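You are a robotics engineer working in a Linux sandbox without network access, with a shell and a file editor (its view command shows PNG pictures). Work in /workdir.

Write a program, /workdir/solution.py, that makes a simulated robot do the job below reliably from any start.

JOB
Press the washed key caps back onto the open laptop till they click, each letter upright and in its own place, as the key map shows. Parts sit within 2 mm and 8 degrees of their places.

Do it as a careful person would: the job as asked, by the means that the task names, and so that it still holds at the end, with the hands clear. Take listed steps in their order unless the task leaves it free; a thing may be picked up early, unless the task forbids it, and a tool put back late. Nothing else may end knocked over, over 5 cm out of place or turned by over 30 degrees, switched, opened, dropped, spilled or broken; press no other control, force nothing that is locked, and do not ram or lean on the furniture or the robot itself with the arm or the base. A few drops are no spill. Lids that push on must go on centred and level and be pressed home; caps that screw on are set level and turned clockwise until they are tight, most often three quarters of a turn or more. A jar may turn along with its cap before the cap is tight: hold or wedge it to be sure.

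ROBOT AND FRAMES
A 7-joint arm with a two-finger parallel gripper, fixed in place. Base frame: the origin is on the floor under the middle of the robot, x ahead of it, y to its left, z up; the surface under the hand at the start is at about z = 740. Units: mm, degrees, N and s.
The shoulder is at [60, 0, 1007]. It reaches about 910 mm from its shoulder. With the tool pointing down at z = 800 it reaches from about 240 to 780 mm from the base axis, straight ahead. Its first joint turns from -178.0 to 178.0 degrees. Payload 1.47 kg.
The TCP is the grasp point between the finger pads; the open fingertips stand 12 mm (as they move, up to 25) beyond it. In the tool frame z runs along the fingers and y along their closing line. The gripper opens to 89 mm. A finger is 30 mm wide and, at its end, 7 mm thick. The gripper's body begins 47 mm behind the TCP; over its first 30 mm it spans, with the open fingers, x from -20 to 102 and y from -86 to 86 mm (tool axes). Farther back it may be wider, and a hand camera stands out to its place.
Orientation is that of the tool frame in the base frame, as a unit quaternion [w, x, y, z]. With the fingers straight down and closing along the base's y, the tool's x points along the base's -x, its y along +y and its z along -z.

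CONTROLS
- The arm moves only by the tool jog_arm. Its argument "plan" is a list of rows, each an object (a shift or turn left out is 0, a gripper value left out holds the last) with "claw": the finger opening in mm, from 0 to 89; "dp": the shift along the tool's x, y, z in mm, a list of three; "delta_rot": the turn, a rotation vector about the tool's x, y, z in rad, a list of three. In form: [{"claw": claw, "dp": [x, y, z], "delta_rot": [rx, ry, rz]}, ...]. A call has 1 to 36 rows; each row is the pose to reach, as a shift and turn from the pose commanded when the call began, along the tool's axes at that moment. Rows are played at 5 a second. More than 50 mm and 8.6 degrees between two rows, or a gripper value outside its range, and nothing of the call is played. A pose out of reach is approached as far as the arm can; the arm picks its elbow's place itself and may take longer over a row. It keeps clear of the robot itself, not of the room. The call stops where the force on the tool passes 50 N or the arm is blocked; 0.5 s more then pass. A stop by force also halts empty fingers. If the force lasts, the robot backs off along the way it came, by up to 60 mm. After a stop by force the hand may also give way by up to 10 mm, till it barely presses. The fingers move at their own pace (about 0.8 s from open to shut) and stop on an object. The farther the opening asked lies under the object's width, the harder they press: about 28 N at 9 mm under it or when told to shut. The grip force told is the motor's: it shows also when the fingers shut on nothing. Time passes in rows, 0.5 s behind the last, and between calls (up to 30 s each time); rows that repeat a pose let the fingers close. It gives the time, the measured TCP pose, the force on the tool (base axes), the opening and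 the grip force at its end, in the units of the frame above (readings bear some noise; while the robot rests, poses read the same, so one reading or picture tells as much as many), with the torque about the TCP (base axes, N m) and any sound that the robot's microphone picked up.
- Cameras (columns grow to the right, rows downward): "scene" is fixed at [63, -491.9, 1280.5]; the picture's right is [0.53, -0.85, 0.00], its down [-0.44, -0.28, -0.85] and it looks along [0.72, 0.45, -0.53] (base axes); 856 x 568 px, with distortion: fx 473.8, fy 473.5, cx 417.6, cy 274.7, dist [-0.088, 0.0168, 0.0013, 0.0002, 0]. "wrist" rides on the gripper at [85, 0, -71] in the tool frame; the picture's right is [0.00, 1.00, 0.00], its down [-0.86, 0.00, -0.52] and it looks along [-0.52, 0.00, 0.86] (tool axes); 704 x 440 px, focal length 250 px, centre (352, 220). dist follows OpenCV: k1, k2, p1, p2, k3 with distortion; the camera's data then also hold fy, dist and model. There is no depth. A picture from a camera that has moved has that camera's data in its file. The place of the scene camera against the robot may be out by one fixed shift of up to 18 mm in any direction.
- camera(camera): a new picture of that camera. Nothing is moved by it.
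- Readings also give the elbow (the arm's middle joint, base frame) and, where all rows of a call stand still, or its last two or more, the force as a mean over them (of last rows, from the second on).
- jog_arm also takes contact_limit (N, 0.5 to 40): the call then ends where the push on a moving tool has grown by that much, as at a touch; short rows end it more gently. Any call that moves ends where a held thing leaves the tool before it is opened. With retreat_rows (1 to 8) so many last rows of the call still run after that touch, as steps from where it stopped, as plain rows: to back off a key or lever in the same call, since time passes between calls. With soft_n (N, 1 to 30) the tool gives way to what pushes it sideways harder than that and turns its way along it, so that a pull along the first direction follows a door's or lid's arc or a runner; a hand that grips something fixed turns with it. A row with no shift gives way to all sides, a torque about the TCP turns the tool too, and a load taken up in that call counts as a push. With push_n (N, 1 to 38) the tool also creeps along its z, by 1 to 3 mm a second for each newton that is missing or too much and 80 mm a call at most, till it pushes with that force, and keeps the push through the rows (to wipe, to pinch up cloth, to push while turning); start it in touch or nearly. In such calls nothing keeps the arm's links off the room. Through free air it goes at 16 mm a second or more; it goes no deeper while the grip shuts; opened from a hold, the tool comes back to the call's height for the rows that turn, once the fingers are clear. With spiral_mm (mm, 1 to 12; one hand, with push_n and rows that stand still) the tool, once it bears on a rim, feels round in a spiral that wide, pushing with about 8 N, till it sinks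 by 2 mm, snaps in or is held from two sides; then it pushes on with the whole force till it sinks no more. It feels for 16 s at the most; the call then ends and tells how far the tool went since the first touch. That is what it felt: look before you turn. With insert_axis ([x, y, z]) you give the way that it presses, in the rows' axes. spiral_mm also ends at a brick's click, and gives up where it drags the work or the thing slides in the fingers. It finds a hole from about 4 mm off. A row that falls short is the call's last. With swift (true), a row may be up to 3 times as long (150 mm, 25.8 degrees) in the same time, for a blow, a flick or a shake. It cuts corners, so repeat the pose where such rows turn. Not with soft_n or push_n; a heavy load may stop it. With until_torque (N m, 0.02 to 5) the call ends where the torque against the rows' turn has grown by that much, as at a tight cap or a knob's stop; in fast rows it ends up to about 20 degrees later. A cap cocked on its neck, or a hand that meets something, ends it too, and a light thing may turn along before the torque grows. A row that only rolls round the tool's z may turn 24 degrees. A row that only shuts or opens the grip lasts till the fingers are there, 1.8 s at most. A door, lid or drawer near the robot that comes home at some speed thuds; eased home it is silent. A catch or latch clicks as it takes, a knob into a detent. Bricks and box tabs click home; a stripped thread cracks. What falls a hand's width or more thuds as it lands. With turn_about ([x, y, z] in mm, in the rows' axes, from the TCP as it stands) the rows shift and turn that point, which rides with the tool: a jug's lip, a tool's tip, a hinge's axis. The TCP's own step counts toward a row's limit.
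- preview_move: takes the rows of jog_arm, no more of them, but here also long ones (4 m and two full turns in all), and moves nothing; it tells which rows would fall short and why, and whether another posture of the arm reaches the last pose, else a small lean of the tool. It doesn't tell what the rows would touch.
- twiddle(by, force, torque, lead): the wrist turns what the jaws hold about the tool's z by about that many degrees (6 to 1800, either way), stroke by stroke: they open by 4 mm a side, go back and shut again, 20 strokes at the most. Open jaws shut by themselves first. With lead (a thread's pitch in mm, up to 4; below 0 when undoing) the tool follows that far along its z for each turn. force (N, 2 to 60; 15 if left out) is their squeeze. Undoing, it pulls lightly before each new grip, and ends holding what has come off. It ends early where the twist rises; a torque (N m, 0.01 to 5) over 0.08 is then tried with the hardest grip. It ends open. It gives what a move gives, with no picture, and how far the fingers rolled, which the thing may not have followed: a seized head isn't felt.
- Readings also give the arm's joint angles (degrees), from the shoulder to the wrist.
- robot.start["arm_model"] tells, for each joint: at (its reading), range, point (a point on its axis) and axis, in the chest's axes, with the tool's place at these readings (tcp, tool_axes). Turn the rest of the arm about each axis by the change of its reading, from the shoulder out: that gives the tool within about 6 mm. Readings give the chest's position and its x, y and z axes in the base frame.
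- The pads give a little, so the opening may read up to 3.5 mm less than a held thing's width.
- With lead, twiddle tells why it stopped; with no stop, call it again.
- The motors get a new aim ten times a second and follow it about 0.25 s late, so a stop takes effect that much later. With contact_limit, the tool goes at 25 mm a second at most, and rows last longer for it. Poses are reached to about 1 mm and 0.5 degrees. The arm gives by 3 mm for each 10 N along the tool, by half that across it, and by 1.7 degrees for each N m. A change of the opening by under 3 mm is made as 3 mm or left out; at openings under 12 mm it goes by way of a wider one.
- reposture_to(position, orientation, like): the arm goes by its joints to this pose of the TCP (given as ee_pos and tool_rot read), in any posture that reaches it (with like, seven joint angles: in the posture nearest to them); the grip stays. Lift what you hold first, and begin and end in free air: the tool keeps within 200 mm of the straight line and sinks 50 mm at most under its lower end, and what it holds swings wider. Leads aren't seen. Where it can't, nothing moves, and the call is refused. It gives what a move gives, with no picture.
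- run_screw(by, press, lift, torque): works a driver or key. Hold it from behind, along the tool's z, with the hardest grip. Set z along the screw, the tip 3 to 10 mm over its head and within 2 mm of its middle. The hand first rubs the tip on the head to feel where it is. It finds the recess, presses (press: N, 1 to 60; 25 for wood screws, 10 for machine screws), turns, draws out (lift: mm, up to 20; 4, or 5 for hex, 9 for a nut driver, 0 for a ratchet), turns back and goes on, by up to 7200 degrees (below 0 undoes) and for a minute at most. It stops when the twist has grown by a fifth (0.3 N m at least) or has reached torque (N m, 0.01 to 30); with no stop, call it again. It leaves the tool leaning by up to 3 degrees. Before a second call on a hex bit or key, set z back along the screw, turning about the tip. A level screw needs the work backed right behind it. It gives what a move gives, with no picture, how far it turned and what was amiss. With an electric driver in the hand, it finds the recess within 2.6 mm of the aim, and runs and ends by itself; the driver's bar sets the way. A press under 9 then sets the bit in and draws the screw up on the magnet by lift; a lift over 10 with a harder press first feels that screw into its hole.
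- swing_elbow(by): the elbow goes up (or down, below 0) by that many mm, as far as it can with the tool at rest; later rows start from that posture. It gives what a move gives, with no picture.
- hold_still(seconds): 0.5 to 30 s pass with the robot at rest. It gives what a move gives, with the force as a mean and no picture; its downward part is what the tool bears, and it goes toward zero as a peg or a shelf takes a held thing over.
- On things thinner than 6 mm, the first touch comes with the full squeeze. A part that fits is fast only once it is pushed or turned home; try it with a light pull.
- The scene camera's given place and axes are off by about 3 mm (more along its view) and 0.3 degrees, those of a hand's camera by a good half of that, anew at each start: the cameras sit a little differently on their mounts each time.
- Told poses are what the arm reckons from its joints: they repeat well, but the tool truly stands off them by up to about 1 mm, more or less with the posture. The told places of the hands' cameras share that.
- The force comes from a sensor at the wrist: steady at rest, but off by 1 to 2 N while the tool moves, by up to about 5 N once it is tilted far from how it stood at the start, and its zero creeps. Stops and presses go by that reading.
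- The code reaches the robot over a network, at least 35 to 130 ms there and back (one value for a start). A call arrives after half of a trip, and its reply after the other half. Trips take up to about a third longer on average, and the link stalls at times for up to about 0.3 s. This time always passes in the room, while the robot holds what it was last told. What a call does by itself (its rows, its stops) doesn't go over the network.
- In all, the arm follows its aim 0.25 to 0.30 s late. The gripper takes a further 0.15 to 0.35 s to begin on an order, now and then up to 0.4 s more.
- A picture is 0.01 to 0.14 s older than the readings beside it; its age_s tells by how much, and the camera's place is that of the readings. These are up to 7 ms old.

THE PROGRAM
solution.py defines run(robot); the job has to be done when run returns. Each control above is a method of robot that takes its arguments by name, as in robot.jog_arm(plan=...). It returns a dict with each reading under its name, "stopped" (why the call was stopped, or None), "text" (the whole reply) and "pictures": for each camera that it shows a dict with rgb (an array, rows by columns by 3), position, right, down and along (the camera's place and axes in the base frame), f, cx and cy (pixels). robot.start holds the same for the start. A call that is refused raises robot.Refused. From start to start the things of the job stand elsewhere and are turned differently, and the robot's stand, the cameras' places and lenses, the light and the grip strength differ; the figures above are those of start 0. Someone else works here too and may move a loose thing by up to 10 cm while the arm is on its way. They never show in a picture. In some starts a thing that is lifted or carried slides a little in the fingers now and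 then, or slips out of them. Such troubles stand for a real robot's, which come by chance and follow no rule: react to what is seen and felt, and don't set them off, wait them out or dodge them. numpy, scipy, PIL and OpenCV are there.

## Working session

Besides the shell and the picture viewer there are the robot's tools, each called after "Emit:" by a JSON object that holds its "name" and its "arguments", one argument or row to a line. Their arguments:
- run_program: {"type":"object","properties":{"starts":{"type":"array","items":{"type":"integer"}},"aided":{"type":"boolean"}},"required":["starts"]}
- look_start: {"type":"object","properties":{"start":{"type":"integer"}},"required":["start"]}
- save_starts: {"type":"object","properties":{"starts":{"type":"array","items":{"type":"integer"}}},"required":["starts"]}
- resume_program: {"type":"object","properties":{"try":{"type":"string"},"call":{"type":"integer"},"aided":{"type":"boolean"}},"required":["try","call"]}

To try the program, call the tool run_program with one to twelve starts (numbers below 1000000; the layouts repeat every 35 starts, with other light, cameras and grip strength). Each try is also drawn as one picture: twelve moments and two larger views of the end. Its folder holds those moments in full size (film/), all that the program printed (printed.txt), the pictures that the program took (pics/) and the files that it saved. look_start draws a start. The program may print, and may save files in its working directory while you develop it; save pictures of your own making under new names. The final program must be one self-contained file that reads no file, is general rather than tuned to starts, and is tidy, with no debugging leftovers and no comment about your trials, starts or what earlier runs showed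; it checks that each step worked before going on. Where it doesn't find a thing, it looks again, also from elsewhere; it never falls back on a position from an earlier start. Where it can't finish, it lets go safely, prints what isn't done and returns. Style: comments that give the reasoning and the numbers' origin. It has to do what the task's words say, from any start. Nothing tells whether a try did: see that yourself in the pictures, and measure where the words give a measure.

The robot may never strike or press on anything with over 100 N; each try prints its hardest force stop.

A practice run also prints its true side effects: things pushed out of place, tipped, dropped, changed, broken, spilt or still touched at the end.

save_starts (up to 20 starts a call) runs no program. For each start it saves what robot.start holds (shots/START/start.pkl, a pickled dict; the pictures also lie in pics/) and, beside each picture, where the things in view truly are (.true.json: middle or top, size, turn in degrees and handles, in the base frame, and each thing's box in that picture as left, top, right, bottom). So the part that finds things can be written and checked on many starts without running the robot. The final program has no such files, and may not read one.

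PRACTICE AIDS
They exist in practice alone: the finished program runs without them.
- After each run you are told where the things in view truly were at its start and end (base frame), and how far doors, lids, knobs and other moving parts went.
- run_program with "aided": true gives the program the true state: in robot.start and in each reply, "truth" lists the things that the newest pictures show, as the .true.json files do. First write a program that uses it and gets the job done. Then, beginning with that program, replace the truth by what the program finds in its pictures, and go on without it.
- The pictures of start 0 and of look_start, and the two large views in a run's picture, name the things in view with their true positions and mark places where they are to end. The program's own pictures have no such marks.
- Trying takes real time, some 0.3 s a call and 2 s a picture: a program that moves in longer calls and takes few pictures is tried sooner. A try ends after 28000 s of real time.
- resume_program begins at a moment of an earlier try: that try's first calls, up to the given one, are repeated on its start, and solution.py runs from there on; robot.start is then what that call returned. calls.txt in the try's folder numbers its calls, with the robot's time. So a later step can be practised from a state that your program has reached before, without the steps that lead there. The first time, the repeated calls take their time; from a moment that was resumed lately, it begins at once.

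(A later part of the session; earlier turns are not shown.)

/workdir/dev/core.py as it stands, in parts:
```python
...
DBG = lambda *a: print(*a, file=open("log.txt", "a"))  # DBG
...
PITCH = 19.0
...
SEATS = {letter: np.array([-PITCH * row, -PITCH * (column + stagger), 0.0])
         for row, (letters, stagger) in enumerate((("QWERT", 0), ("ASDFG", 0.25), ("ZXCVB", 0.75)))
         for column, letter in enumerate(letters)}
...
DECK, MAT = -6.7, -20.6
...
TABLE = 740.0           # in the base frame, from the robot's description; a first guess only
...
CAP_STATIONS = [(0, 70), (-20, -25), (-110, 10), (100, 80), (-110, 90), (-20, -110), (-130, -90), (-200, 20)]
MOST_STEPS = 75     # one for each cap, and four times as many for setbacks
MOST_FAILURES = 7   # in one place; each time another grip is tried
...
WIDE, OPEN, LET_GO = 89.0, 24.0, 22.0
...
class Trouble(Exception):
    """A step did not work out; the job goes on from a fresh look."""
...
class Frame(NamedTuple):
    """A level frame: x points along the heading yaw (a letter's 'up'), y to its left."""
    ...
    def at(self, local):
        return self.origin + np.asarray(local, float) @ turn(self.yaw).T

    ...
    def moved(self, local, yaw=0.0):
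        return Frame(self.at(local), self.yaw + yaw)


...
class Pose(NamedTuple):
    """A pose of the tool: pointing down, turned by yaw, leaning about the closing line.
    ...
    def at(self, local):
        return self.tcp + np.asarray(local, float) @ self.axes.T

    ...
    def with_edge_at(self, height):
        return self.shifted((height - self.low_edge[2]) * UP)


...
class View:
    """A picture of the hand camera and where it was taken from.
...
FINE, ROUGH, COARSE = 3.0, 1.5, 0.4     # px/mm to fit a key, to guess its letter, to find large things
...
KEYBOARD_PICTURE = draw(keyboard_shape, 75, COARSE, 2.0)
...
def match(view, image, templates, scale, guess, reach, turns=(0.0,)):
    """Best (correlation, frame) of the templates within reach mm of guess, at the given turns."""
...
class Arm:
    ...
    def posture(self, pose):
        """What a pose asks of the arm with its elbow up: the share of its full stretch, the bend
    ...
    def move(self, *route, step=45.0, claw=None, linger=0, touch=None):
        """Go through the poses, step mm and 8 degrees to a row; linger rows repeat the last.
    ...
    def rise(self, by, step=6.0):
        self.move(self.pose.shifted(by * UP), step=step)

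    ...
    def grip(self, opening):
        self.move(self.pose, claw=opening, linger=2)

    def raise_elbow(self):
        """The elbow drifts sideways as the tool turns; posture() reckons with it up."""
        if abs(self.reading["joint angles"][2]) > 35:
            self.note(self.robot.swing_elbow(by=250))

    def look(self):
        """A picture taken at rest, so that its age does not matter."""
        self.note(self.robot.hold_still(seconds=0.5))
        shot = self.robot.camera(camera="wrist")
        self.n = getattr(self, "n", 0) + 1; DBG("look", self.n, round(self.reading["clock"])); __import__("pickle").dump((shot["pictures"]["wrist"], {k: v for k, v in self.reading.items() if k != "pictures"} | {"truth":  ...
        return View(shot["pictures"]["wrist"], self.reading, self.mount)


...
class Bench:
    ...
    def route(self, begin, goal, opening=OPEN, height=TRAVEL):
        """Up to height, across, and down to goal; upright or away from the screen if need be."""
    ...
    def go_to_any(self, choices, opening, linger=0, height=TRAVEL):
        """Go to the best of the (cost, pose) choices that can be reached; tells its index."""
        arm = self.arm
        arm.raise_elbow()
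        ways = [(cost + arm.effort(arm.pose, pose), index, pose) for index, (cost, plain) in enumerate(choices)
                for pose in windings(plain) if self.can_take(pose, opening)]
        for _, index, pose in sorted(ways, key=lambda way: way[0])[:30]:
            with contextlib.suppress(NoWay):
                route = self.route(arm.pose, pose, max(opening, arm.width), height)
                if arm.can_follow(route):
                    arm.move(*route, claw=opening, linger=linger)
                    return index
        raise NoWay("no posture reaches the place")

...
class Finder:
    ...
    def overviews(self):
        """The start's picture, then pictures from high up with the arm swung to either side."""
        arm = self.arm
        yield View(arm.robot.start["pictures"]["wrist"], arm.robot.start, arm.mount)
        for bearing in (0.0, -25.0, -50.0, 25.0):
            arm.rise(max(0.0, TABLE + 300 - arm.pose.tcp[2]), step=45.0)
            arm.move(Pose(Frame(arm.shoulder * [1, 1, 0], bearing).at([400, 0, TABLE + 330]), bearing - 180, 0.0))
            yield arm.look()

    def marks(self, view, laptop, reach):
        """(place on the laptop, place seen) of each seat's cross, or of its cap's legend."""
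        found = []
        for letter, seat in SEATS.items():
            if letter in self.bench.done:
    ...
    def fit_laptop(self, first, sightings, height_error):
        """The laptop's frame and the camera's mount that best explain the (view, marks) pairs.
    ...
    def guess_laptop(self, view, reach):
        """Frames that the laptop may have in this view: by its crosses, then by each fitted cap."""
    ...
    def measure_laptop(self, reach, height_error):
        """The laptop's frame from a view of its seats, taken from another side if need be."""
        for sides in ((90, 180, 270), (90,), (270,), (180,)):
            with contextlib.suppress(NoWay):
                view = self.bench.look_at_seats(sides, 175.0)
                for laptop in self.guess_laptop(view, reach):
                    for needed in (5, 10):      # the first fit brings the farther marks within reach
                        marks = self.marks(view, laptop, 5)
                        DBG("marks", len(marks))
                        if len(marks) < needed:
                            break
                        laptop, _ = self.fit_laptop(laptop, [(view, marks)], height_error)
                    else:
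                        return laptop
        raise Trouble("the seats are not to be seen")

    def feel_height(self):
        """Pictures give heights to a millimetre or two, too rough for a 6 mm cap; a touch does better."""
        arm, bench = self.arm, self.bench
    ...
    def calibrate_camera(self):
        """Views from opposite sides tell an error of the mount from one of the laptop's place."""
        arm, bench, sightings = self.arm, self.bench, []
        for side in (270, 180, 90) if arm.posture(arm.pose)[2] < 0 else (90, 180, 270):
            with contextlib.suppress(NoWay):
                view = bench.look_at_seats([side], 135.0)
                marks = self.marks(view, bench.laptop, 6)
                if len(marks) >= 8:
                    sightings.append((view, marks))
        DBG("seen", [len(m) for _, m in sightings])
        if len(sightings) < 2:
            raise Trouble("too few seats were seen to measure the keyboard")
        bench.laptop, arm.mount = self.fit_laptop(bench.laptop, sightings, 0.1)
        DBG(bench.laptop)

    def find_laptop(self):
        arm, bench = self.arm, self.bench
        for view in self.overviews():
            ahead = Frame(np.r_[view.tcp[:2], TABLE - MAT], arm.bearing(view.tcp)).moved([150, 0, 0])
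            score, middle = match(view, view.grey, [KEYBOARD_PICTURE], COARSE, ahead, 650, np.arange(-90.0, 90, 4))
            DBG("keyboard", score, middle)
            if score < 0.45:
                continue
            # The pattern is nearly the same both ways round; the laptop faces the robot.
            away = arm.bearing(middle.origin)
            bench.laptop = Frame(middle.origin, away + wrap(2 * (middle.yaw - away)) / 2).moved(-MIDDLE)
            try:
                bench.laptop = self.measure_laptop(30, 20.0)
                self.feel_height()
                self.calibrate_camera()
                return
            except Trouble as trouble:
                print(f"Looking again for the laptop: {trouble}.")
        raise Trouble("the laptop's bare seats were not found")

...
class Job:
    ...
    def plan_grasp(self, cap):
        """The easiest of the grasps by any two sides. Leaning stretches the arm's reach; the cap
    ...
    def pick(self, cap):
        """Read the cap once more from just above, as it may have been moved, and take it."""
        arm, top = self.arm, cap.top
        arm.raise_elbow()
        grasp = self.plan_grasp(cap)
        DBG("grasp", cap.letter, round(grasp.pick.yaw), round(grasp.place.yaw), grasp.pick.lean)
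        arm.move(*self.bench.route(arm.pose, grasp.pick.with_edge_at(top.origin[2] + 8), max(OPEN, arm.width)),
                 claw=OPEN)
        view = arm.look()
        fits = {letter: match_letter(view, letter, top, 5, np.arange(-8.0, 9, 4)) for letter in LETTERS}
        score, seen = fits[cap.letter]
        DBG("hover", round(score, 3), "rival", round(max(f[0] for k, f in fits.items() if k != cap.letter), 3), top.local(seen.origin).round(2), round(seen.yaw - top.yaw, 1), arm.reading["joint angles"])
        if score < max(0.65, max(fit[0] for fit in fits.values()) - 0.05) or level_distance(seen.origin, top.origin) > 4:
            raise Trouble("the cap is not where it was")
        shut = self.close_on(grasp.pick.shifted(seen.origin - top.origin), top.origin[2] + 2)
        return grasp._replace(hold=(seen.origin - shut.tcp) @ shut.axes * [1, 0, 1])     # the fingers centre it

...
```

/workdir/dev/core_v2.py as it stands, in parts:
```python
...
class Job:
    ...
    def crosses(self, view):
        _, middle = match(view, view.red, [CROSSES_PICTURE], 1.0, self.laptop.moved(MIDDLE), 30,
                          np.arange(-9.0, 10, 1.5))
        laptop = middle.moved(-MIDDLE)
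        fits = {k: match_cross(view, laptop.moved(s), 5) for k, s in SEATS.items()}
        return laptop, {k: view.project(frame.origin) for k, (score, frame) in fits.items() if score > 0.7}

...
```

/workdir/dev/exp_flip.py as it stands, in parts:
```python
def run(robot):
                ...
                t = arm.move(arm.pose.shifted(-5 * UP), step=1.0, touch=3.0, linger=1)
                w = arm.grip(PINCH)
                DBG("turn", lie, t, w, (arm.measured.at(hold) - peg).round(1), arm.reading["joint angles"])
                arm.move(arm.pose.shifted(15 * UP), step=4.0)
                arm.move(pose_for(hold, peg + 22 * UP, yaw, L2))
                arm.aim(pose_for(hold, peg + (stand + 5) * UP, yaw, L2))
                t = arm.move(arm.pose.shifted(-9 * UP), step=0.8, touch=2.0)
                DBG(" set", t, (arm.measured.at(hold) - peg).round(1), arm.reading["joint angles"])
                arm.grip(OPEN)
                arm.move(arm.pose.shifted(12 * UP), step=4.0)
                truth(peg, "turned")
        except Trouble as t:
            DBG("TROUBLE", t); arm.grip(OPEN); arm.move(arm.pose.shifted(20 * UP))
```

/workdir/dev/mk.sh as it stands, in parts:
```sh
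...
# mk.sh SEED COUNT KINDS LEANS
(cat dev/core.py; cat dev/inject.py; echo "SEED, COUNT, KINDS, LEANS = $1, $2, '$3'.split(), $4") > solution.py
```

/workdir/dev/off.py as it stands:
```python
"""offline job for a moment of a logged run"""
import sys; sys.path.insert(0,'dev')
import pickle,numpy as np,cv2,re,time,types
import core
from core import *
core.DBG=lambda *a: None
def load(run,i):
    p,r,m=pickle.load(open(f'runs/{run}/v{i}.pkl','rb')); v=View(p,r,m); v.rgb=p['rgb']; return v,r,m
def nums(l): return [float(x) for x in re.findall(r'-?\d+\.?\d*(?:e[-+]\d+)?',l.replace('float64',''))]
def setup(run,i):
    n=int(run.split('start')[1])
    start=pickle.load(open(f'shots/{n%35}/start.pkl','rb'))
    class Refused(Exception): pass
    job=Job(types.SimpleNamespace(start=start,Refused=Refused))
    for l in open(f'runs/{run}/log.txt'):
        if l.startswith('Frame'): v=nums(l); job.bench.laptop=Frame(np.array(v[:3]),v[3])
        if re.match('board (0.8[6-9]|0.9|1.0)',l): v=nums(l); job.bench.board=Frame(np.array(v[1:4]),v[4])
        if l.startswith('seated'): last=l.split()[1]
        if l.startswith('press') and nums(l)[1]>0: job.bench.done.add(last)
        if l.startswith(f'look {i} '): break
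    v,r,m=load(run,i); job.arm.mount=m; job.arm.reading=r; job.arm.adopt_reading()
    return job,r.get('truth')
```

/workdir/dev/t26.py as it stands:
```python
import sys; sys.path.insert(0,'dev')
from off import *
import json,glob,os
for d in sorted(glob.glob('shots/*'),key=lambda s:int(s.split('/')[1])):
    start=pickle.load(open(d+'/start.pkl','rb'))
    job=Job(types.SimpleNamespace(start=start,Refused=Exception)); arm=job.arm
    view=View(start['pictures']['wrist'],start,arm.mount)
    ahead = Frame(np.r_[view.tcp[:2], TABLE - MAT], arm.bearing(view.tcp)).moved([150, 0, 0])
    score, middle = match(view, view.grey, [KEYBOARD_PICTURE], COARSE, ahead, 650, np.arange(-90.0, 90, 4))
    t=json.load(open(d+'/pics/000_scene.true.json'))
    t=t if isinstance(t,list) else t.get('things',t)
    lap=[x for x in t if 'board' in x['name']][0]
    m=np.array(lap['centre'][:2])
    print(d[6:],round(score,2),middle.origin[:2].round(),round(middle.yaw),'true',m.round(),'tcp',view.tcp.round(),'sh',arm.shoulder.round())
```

```bash
cd /workdir; sed -i "s/if 'board' in x\['name'\]\]\[0\]/if 'board' in x['name']]; lap=lap[0] if lap else {'centre':[0,0]}/" dev/t26.py; python3 dev/t26.py | sed 's/  */ /g'
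```

```text
0 0.61 [ 612. -213.] 0 true [0 0] tcp [ 411. 213. 1035.] sh [ 60. -0. 1007.]
1 0.64 [ 611. -219.] 0 true [623. -27.] tcp [ 460. -44. 1087.] sh [ 60. 0. 1007.]
2 0.62 [ 608. -165.] 0 true [562. 53.] tcp [ 413. 167. 1064.] sh [ 60. 0. 1007.]
3 0.68 [ 612. -216.] 0 true [521. -8.] tcp [ 435. -161. 1088.] sh [ 60. -0. 1007.]
4 0.62 [ 561. -168.] 0 true [0 0] tcp [ 340. 274. 1010.] sh [ 60. -0. 1007.]
5 0.61 [ 606. -163.] 0 true [524. 65.] tcp [ 390. 267. 1057.] sh [ 60. -0. 1007.]
6 0.67 [ 761. -167.] 1 true [681. 31.] tcp [ 423. -83. 1028.] sh [ 60. -0. 1007.]
7 0.61 [ 609. -219.] 0 true [0 0] tcp [ 388. 55. 1096.] sh [ 60. 0. 1007.]
8 0.66 [ 662. -217.] 0 true [0 0] tcp [ 427. -284. 1092.] sh [ 60. 0. 1007.]
9 0.65 [ 562. -117.] 0 true [0 0] tcp [ 284. 300. 1048.] sh [ 60. -0. 1007.]
10 0.46 [ 659. -166.] 0 true [698. 75.] tcp [ 472. 18. 1014.] sh [ 60. -0. 1007.]
11 0.64 [ 613. -166.] 0 true [0 0] tcp [ 442. -139. 1029.] sh [ 60. -0. 1007.]
12 0.65 [ 714. -216.] 0 true [0 0] tcp [ 414. -275. 1091.] sh [ 60. -0. 1007.]
13 0.64 [ 563. -269.] 1 true [0 0] tcp [ 372. 163. 1028.] sh [ 60. 0. 1007.]
14 0.62 [ 610. -219.] 0 true [652. -7.] tcp [465. 60. 997.] sh [ 60. -0. 1007.]
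15 0.61 [ 608. -117.] 1 true [0 0] tcp [ 326. 400. 1090.] sh [ 60. -0. 1007.]
16 0.62 [ 711. -117.] 0 true [0 0] tcp [ 409. 343. 1025.] sh [ 60. -0. 1007.]
17 0.5 [ 714. -201.] 0 true [677. 14.] tcp [ 466. -36. 1038.] sh [ 60. 0. 1007.]
18 0.63 [ 609. -216.] 0 true [0 0] tcp [ 294. -244. 1082.] sh [ 60. 0. 1007.]
19 0.64 [ 612. -119.] 0 true [0 0] tcp [ 446. -124. 1091.] sh [ 60. -0. 1007.]
20 0.61 [ 610. -213.] 0 true [609. 15.] tcp [ 385. 71. 1074.] sh [ 60. 0. 1007.]
21 0.59 [584. 206.] 45 true [485. 445.] tcp [ 382. 342. 1086.] sh [ 60. -0. 1007.]
22 0.69 [ 712. -169.] 1 true [636. 33.] tcp [ 401. -124. 1050.] sh [ 60. 0. 1007.]
23 0.64 [ 713. -216.] 0 true [694. -10.] tcp [ 396. -102. 1054.] sh [ 60. -0. 1007.]
24 0.61 [ 661. -266.] 0 true [0 0] tcp [ 459. 57. 1040.] sh [ 60. -0. 1007.]
25 0.64 [ 609. -114.] 0 true [595. 127.] tcp [ 453. 283. 1016.] sh [ 60. 0. 1007.]
26 0.61 [710. -61.] 0 true [0 0] tcp [ 353. 394. 1059.] sh [ 60. 0. 1007.]
27 0.61 [612. -67.] 0 true [550. 146.] tcp [ 402. 200. 1058.] sh [ 60. -0. 1007.]
28 0.67 [ 660. -165.] 1 true [0 0] tcp [ 397. -154. 1093.] sh [ 60. -0. 1007.]
29 0.6 [ 560. -219.] 0 true [0 0] tcp [ 456. -278. 1014.] sh [ 60. 0. 1007.]
30 0.59 [ 710. -116.] 0 true [0 0] tcp [ 434. 312. 1006.] sh [ 60. 0. 1007.]
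31 0.56 [610. -67.] 1 true [653. 164.] tcp [ 417. 183. 1034.] sh [ 60. -0. 1007.]
32 0.61 [ 559. -118.] 0 true [0 0] tcp [253. 345. 998.] sh [ 60. -0. 1007.]
33 0.67 [ 611. -168.] 0 true [627. 73.] tcp [ 416. 202. 1060.] sh [ 60. 0. 1007.]
34 0.62 [ 615. -119.] 0 true [0 0] tcp [ 394. 218. 1088.] sh [ 60. -0. 1007.]
41 0.44 [901. 748.] -42 true [681. 31.] tcp [ 451. 104. 1011.] sh [ 60. -0. 1007.]
51 0.49 [ 710. -156.] 3 true [0 0] tcp [ 451. -285. 999.] sh [ 60. -0. 1007.]
53 0.67 [ 609. -221.] 0 true [0 0] tcp [ 402. -352. 1056.] sh [ 60. -0. 1007.]
54 0.54 [ 609. -117.] 1 true [657. 69.] tcp [ 400. 145. 1014.] sh [ 60. 0. 1007.]
55 0.64 [ 616. -219.] 0 true [0 0] tcp [ 287. -291. 1082.] sh [ 60. -0. 1007.]
56 0.6 [587. 208.] 45 true [0 0] tcp [ 191. 336. 1086.] sh [ 60. 0. 1007.]
57 0.62 [ 711. -163.] 0 true [636. 33.] tcp [ 436. 197. 1044.] sh [ 60. -0. 1007.]
58 0.62 [ 709. -217.] 0 true [694. -10.] tcp [ 444. 131. 1030.] sh [ 60. 0. 1007.]
59 0.67 [ 665. -266.] 0 true [0 0] tcp [ 334. -407. 1098.] sh [ 60. -0. 1007.]
60 0.66 [ 614. -120.] 0 true [595. 127.] tcp [ 391. -16. 1085.] sh [ 60. -0. 1007.]
61 0.45 [1048. -294.] 87 true [634. 147.] tcp [ 388. 166. 1076.] sh [ 60. 0. 1007.]
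62 0.66 [613. -69.] 0 true [0 0] tcp [ 465. -149. 1084.] sh [ 60. -0. 1007.]
63 0.62 [ 659. -169.] 0 true [604. 54.] tcp [ 523. -35. 1018.] sh [ 60. -0. 1007.]
64 0.64 [ 561. -219.] 0 true [572. 19.] tcp [ 453. -93. 1015.] sh [ 60. -0. 1007.]
65 0.63 [ 712. -116.] 0 true [0 0] tcp [ 385. 371. 1069.] sh [ 60. -0. 1007.]
66 0.52 [607. -66.] 1 true [653. 164.] tcp [ 442. 136. 1001.] sh [ 60. 0. 1007.]
67 0.6 [ 561. -117.] 0 true [0 0] tcp [ 377. -268. 1087.] sh [ 60. -0. 1007.]
68 0.67 [ 609. -172.] 1 true [0 0] tcp [ 389. -251. 1085.] sh [ 60. -0. 1007.]
69 0.62 [ 609. -118.] 0 true [0 0] tcp [ 440. -42. 1006.] sh [ 60. -0. 1007.]
70 0.6 [ 612. -216.] 0 true [553. 10.] tcp [ 444. -25. 1014.] sh [ 60. -0. 1007.]
```

```bash
cd /workdir; cp dev/core.py dev/core_v4.py; python3 - <<'E'
import re
s=open('dev/core.py').read()
def rep(a,b):
    global s
    assert s.count(a)==1,(s.count(a),a)
    s=s.replace(a,b)
rep('''        """The start's picture, then pictures from high up with the arm swung to either side."""
        arm = self.arm
        yield View(arm.robot.start["pictures"]["wrist"], arm.robot.start, arm.mount)
        for bearing in (0.0, -25.0, -50.0, 25.0):
            arm.rise(max(0.0, TABLE + 300 - arm.pose.tcp[2]), step=45.0)
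            arm.move(Pose(Frame(arm.shoulder * [1, 1, 0], bearing).at([400, 0, TABLE + 330]), bearing - 180, 0.0))
            yield arm.look()
''','''        """The start's picture, then pictures from high up with the arm swung to either side.

        These look across the arm, so that the picture's long side spans the depth of the bench."""
        arm = self.arm
        yield View(arm.robot.start["pictures"]["wrist"], arm.robot.start, arm.mount)
        across = -90.0 if arm.posture(arm.pose)[2] < 0 else -270.0
        for bearing in (-10.0, 10.0, 30.0, -30.0, -50.0, 50.0):
            arm.rise(max(0.0, TABLE + 300 - arm.pose.tcp[2]), step=45.0)
            over = Frame(arm.shoulder * [1, 1, 0], bearing).at([480, 0, TABLE + 300])
            arm.move(Pose(over, bearing + across, 0.0), claw=WIDE)
            yield arm.look()
''')
rep('''                for laptop in self.guess_laptop(view, reach):
                    for needed in (5, 10):      # the first fit brings the farther marks within reach
                        marks = self.marks(view, laptop, 5)
                        DBG("marks", len(marks))
                        if len(marks) < needed:
                            break
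                        laptop, _ = self.fit_laptop(laptop, [(view, marks)], height_error)
                    else:
                        return laptop
''','''                for laptop in self.guess_laptop(view, reach):
                    marks = self.marks(view, laptop, 5)
                    if len(marks) < 5:
                        continue
                    # A first fit brings the farther marks within reach. The seats repeat along
                    # their rows, so most marks also fit a frame that is a key or two off.
                    laptop, _ = self.fit_laptop(laptop, [(view, marks)], height_error)
                    frames = [laptop.moved([0, keys * PITCH, 0]) for keys in (0, -1, 1, -2, 2)]
                    laptop, marks = max(((f, self.marks(view, f, 5)) for f in frames), key=lambda way: len(way[1]))
                    DBG("marks", len(marks))
                    if len(marks) >= 10:
                        return self.fit_laptop(laptop, [(view, marks)], height_error)[0]
''')
rep('''        if len(sightings) < 2:
            raise Trouble("too few''','''        # A frame that is a key off would leave a column of three seats without their crosses.
        if len(sightings) < 2 or max(len(marks) for _, marks in sightings) <= len(SEATS) - 3:
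            raise Trouble("too few''')
rep('''            if score < 0.45:
                continue
''','''            if score < 0.53:    # the seats score about 0.6, other things and half hidden seats under 0.5
                continue
''')
rep("self.measure_laptop(30, 20.0)","self.measure_laptop(60, 20.0)")
rep('''        arm.raise_elbow()
        grasp = self.plan_grasp(cap)
''','''        arm.grip(OPEN)
        arm.raise_elbow()
        grasp = self.plan_grasp(cap)
''')
rep('''        arm.move(*self.bench.route(arm.pose, grasp.pick.with_edge_at(top.origin[2] + 8), max(OPEN, arm.width)),
                 claw=OPEN)
''','''        arm.move(*self.bench.route(arm.pose, grasp.pick.with_edge_at(top.origin[2] + 8)))
''')
rep('''        arm = self.arm
        arm.raise_elbow()
        ways = [(cost + arm.effort''','''        arm = self.arm
        if arm.width > opening + 25:    # narrower, the hand has more ways open
            arm.grip(opening)
        arm.raise_elbow()
        ways = [(cost + arm.effort''')
open('dev/core.py','w').write(s)
E
cat > dev/exp_over.py <<'E'

def run(robot):
    job = Job(robot); arm = job.arm
    for view in job.finder.overviews():
        ahead = Frame(np.r_[view.tcp[:2], TABLE - MAT], arm.bearing(view.tcp)).moved([150, 0, 0])
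        score, middle = match(view, view.grey, [KEYBOARD_PICTURE], COARSE, ahead, 650, np.arange(-90.0, 90, 4))
        print(round(score,2), middle.origin[:2].round().tolist(), round(middle.yaw), end=' | ')
E
cat dev/core.py dev/exp_over.py > solution.py
```

```text
(no output)
```

Emit:
{"name": "run_program", "arguments": {
  "starts": [41,61,21,13],
  "aided": true
}}

```text
start 41: the program ran to its end; ended at 34 s after 24 calls; force stops 0; side effects: none; picture: runs/024_start41/film.png
truly, at the start (base frame, mm): key cap middle [647.0, 74.0, 757.0], turned -98.0 degrees; key cap middle [602.0, 42.0, 757.0], turned -98.0 degrees; key cap middle [642.0, 37.0, 757.0], turned -98.0 degrees; key cap middle [716.0, -12.0, 757.0], turned -8.0 degrees; key cap middle [721.0, 26.0, 757.0], turned -98.0 degrees; key cap middle [766.0, 58.0, 757.0], turned -98.0 degrees; key cap middle [726.0, 64.0, 757.0], turned -98.0 degrees; key cap middle [637.0, -1.0, 757.0], turned -98.0 degrees; key cap middle [681.0, 31.0, 757.0], turned -8.0 degrees; key cap middle [687.0, 69.0, 757.0], turned -98.0 degrees; key cap middle [597.0, 5.0, 757.0], turned -98.0 degrees; key cap middle [761.0, 21.0, 757.0], turned 172.0 degrees; key cap middle [607.0, 80.0, 757.0], turned -8.0 degrees; key cap middle [676.0, -6.0, 757.0], turned 172.0 degrees; key cap middle [756.0, -17.0, 757.0], turned -98.0 degrees; white drying board middle [681.0, 31.0, 749.0], turned -98.0 degrees
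truly, at the end (base frame, mm): key cap middle [647.0, 74.0, 757.0], turned -98.0 degrees; key cap middle [602.0, 42.0, 757.0], turned -98.0 degrees; key cap middle [642.0, 37.0, 757.0], turned -98.0 degrees; key cap middle [716.0, -12.0, 757.0], turned -8.0 degrees; key cap middle [721.0, 26.0, 757.0], turned -98.0 degrees; key cap middle [766.0, 58.0, 757.0], turned -98.0 degrees; key cap middle [726.0, 64.0, 757.0], turned -98.0 degrees; key cap middle [637.0, -1.0, 757.0], turned -98.0 degrees; key cap middle [681.0, 31.0, 757.0], turned -8.0 degrees; key cap middle [687.0, 69.0, 757.0], turned -98.0 degrees; key cap middle [597.0, 5.0, 757.0], turned -98.0 degrees; key cap middle [761.0, 21.0, 757.0], turned 172.0 degrees; key cap middle [607.0, 80.0, 757.0], turned -8.0 degrees; key cap middle [676.0, -6.0, 757.0], turned 172.0 degrees; key cap middle [756.0, -17.0, 757.0], turned -98.0 degrees
0.44 [901.0, 748.0] -42 | 0.66 [758.0, -165.0] 0 | 0.37 [757.0, -163.0] 3 | 0.62 [757.0, -162.0] 0 | 0.39 [63.0, -250.0] 1 | 0.4 [478.0, -1132.0] 0 | 0.6 [755.0, -159.0] -1 |

start 61: the program ran to its end; ended at 33 s after 24 calls; force stops 0; side effects: none; picture: runs/024_start61/film.png
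truly, at the start (base frame, mm): key cap middle [587.0, 176.0, 757.0], turned -78.0 degrees; key cap middle [555.0, 131.0, 757.0], turned -78.0 degrees; key cap middle [594.0, 139.0, 757.0], turned -78.0 degrees; key cap middle [680.0, 117.0, 757.0], turned 12.0 degrees; key cap middle [673.0, 155.0, 757.0], turned -78.0 degrees; key cap middle [704.0, 200.0, 757.0], turned -78.0 degrees; key cap middle [665.0, 192.0, 757.0], turned -78.0 degrees; key cap middle [602.0, 101.0, 757.0], turned -78.0 degrees; key cap middle [634.0, 147.0, 757.0], turned 12.0 degrees; key cap middle [626.0, 184.0, 757.0], turned -78.0 degrees; key cap middle [563.0, 93.0, 757.0], turned -78.0 degrees; key cap middle [712.0, 163.0, 757.0], turned -168.0 degrees; key cap middle [548.0, 168.0, 757.0], turned 12.0 degrees; key cap middle [641.0, 109.0, 757.0], turned -168.0 degrees; key cap middle [720.0, 125.0, 757.0], turned -78.0 degrees; white drying board middle [634.0, 147.0, 749.0], turned -78.0 degrees
truly, at the end (base frame, mm): key cap middle [587.0, 176.0, 757.0], turned -78.0 degrees; key cap middle [555.0, 131.0, 757.0], turned -78.0 degrees; key cap middle [594.0, 139.0, 757.0], turned -78.0 degrees; key cap middle [680.0, 117.0, 757.0], turned 12.0 degrees; key cap middle [673.0, 155.0, 757.0], turned -78.0 degrees; key cap middle [704.0, 200.0, 757.0], turned -78.0 degrees; key cap middle [665.0, 192.0, 757.0], turned -78.0 degrees; key cap middle [602.0, 101.0, 757.0], turned -78.0 degrees; key cap middle [634.0, 147.0, 757.0], turned 12.0 degrees; key cap middle [626.0, 184.0, 757.0], turned -78.0 degrees; key cap middle [563.0, 93.0, 757.0], turned -78.0 degrees; key cap middle [712.0, 163.0, 757.0], turned -168.0 degrees; key cap middle [548.0, 168.0, 757.0], turned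 12.0 degrees; key cap middle [641.0, 109.0, 757.0], turned -168.0 degrees; key cap middle [720.0, 125.0, 757.0], turned -78.0 degrees
0.45 [1048.0, -294.0] 87 | 0.61 [714.0, -66.0] 0 | 0.58 [714.0, -66.0] 0 | 0.63 [713.0, -67.0] 0 | 0.42 [-182.0, -546.0] -35 | 0.4 [-355.0, -429.0] -55 | 0.59 [712.0, -67.0] 0 |

start 21: the program ran to its end; ended at 32 s after 24 calls; force stops 0; side effects: none; picture: runs/024_start21/film.png
truly, at the start (base frame, mm): key cap middle [430.0, 453.0, 757.0], turned -55.0 degrees; key cap middle [419.0, 399.0, 757.0], turned -55.0 degrees; key cap middle [452.0, 422.0, 757.0], turned -55.0 degrees; key cap middle [539.0, 437.0, 757.0], turned 35.0 degrees; key cap middle [517.0, 468.0, 757.0], turned -55.0 degrees; key cap middle [528.0, 523.0, 757.0], turned -55.0 degrees; key cap middle [495.0, 499.0, 757.0], turned -55.0 degrees; key cap middle [474.0, 391.0, 757.0], turned -55.0 degrees; key cap middle [485.0, 445.0, 757.0], turned 35.0 degrees; key cap middle [463.0, 476.0, 757.0], turned -55.0 degrees; key cap middle [441.0, 368.0, 757.0], turned -55.0 degrees; key cap middle [550.0, 492.0, 757.0], turned -145.0 degrees; key cap middle [397.0, 430.0, 757.0], turned 35.0 degrees; key cap middle [506.0, 414.0, 757.0], turned -145.0 degrees; key cap middle [572.0, 461.0, 757.0], turned -55.0 degrees; white drying board middle [485.0, 445.0, 749.0], turned -55.0 degrees
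truly, at the end (base frame, mm): key cap middle [430.0, 453.0, 757.0], turned -55.0 degrees; key cap middle [419.0, 399.0, 757.0], turned -55.0 degrees; key cap middle [452.0, 422.0, 757.0], turned -55.0 degrees; key cap middle [539.0, 437.0, 757.0], turned 35.0 degrees; key cap middle [517.0, 468.0, 757.0], turned -55.0 degrees; key cap middle [528.0, 523.0, 757.0], turned -55.0 degrees; key cap middle [495.0, 499.0, 757.0], turned -55.0 degrees; key cap middle [474.0, 391.0, 757.0], turned -55.0 degrees; key cap middle [485.0, 445.0, 757.0], turned 35.0 degrees; key cap middle [463.0, 476.0, 757.0], turned -55.0 degrees; key cap middle [441.0, 368.0, 757.0], turned -55.0 degrees; key cap middle [550.0, 492.0, 757.0], turned -145.0 degrees; key cap middle [397.0, 430.0, 757.0], turned 35.0 degrees; key cap middle [506.0, 414.0, 757.0], turned -145.0 degrees; key cap middle [572.0, 461.0, 757.0], turned -55.0 degrees; white drying board middle [485.0, 445.0, 749.0], turned -55.0 degrees
0.59 [584.0, 206.0] 45 | 0.37 [13.0, -605.0] -13 | 0.48 [584.0, 209.0] 44 | 0.55 [582.0, 209.0] 45 | 0.37 [709.0, -311.0] 45 | 0.34 [95.0, -31.0] -25 | 0.56 [583.0, 209.0] 45 |

start 13: the program ran to its end; ended at 33 s after 24 calls; force stops 0; side effects: none; picture: runs/024_start13/film.png
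truly, at the start (base frame, mm): key cap middle [461.0, -32.0, 757.0], turned -81.0 degrees; key cap middle [428.0, -76.0, 757.0], turned -81.0 degrees; key cap middle [467.0, -70.0, 757.0], turned -81.0 degrees; key cap middle [552.0, -94.0, 757.0], turned 9.0 degrees; key cap middle [546.0, -57.0, 757.0], turned -81.0 degrees; key cap middle [579.0, -13.0, 757.0], turned -81.0 degrees; key cap middle [540.0, -19.0, 757.0], turned -81.0 degrees; key cap middle [473.0, -107.0, 757.0], turned -81.0 degrees; key cap middle [507.0, -63.0, 757.0], turned 9.0 degrees; key cap middle [500.0, -26.0, 757.0], turned -81.0 degrees; key cap middle [434.0, -114.0, 757.0], turned -81.0 degrees; key cap middle [586.0, -50.0, 757.0], turned -171.0 degrees; key cap middle [422.0, -39.0, 757.0], turned 9.0 degrees; key cap middle [513.0, -101.0, 757.0], turned -171.0 degrees; key cap middle [592.0, -88.0, 757.0], turned -81.0 degrees; kit tray middle [555.0, 210.0, 757.0], turned -90.0 degrees
truly, at the end (base frame, mm): key cap middle [461.0, -32.0, 757.0], turned -81.0 degrees; key cap middle [428.0, -76.0, 757.0], turned -81.0 degrees; key cap middle [467.0, -70.0, 757.0], turned -81.0 degrees; key cap middle [552.0, -94.0, 757.0], turned 9.0 degrees; key cap middle [546.0, -57.0, 757.0], turned -81.0 degrees; key cap middle [579.0, -13.0, 757.0], turned -81.0 degrees; key cap middle [540.0, -19.0, 757.0], turned -81.0 degrees; key cap middle [473.0, -107.0, 757.0], turned -81.0 degrees; key cap middle [507.0, -63.0, 757.0], turned 9.0 degrees; key cap middle [500.0, -26.0, 757.0], turned -81.0 degrees; key cap middle [434.0, -114.0, 757.0], turned -81.0 degrees; key cap middle [586.0, -50.0, 757.0], turned -171.0 degrees; key cap middle [422.0, -39.0, 757.0], turned 9.0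 degrees; key cap middle [513.0, -101.0, 757.0], turned -171.0 degrees; key cap middle [592.0, -88.0, 757.0], turned -81.0 degrees; kit tray middle [555.0, 210.0, 757.0], turned -90.0 degrees
0.64 [563.0, -269.0] 1 | 0.63 [563.0, -268.0] 0 | 0.63 [563.0, -269.0] 0 | 0.58 [564.0, -270.0] 1 | 0.6 [562.0, -268.0] 0 | 0.41 [-95.0, -187.0] -36 | 0.41 [557.0, 144.0] 92 |
```

```bash
cd /workdir; cp dev/core.py solution.py; sed -i 's/^MOST_STEPS = 75 /MOST_STEPS = 32 /' solution.py; cat > dev/verdict.py <<'E'
"""from the last truth pickled in each run: are all caps home?"""
import sys,glob,pickle,re,numpy as np
for d in sorted(glob.glob(f'runs/{sys.argv[1]}_*'),key=lambda s:int(s.split('start')[1])):
    print(d[5:], open(d+'/printed.txt').read().strip().replace('\n',' | ')[:400])
E
```

```text
(no output)
```

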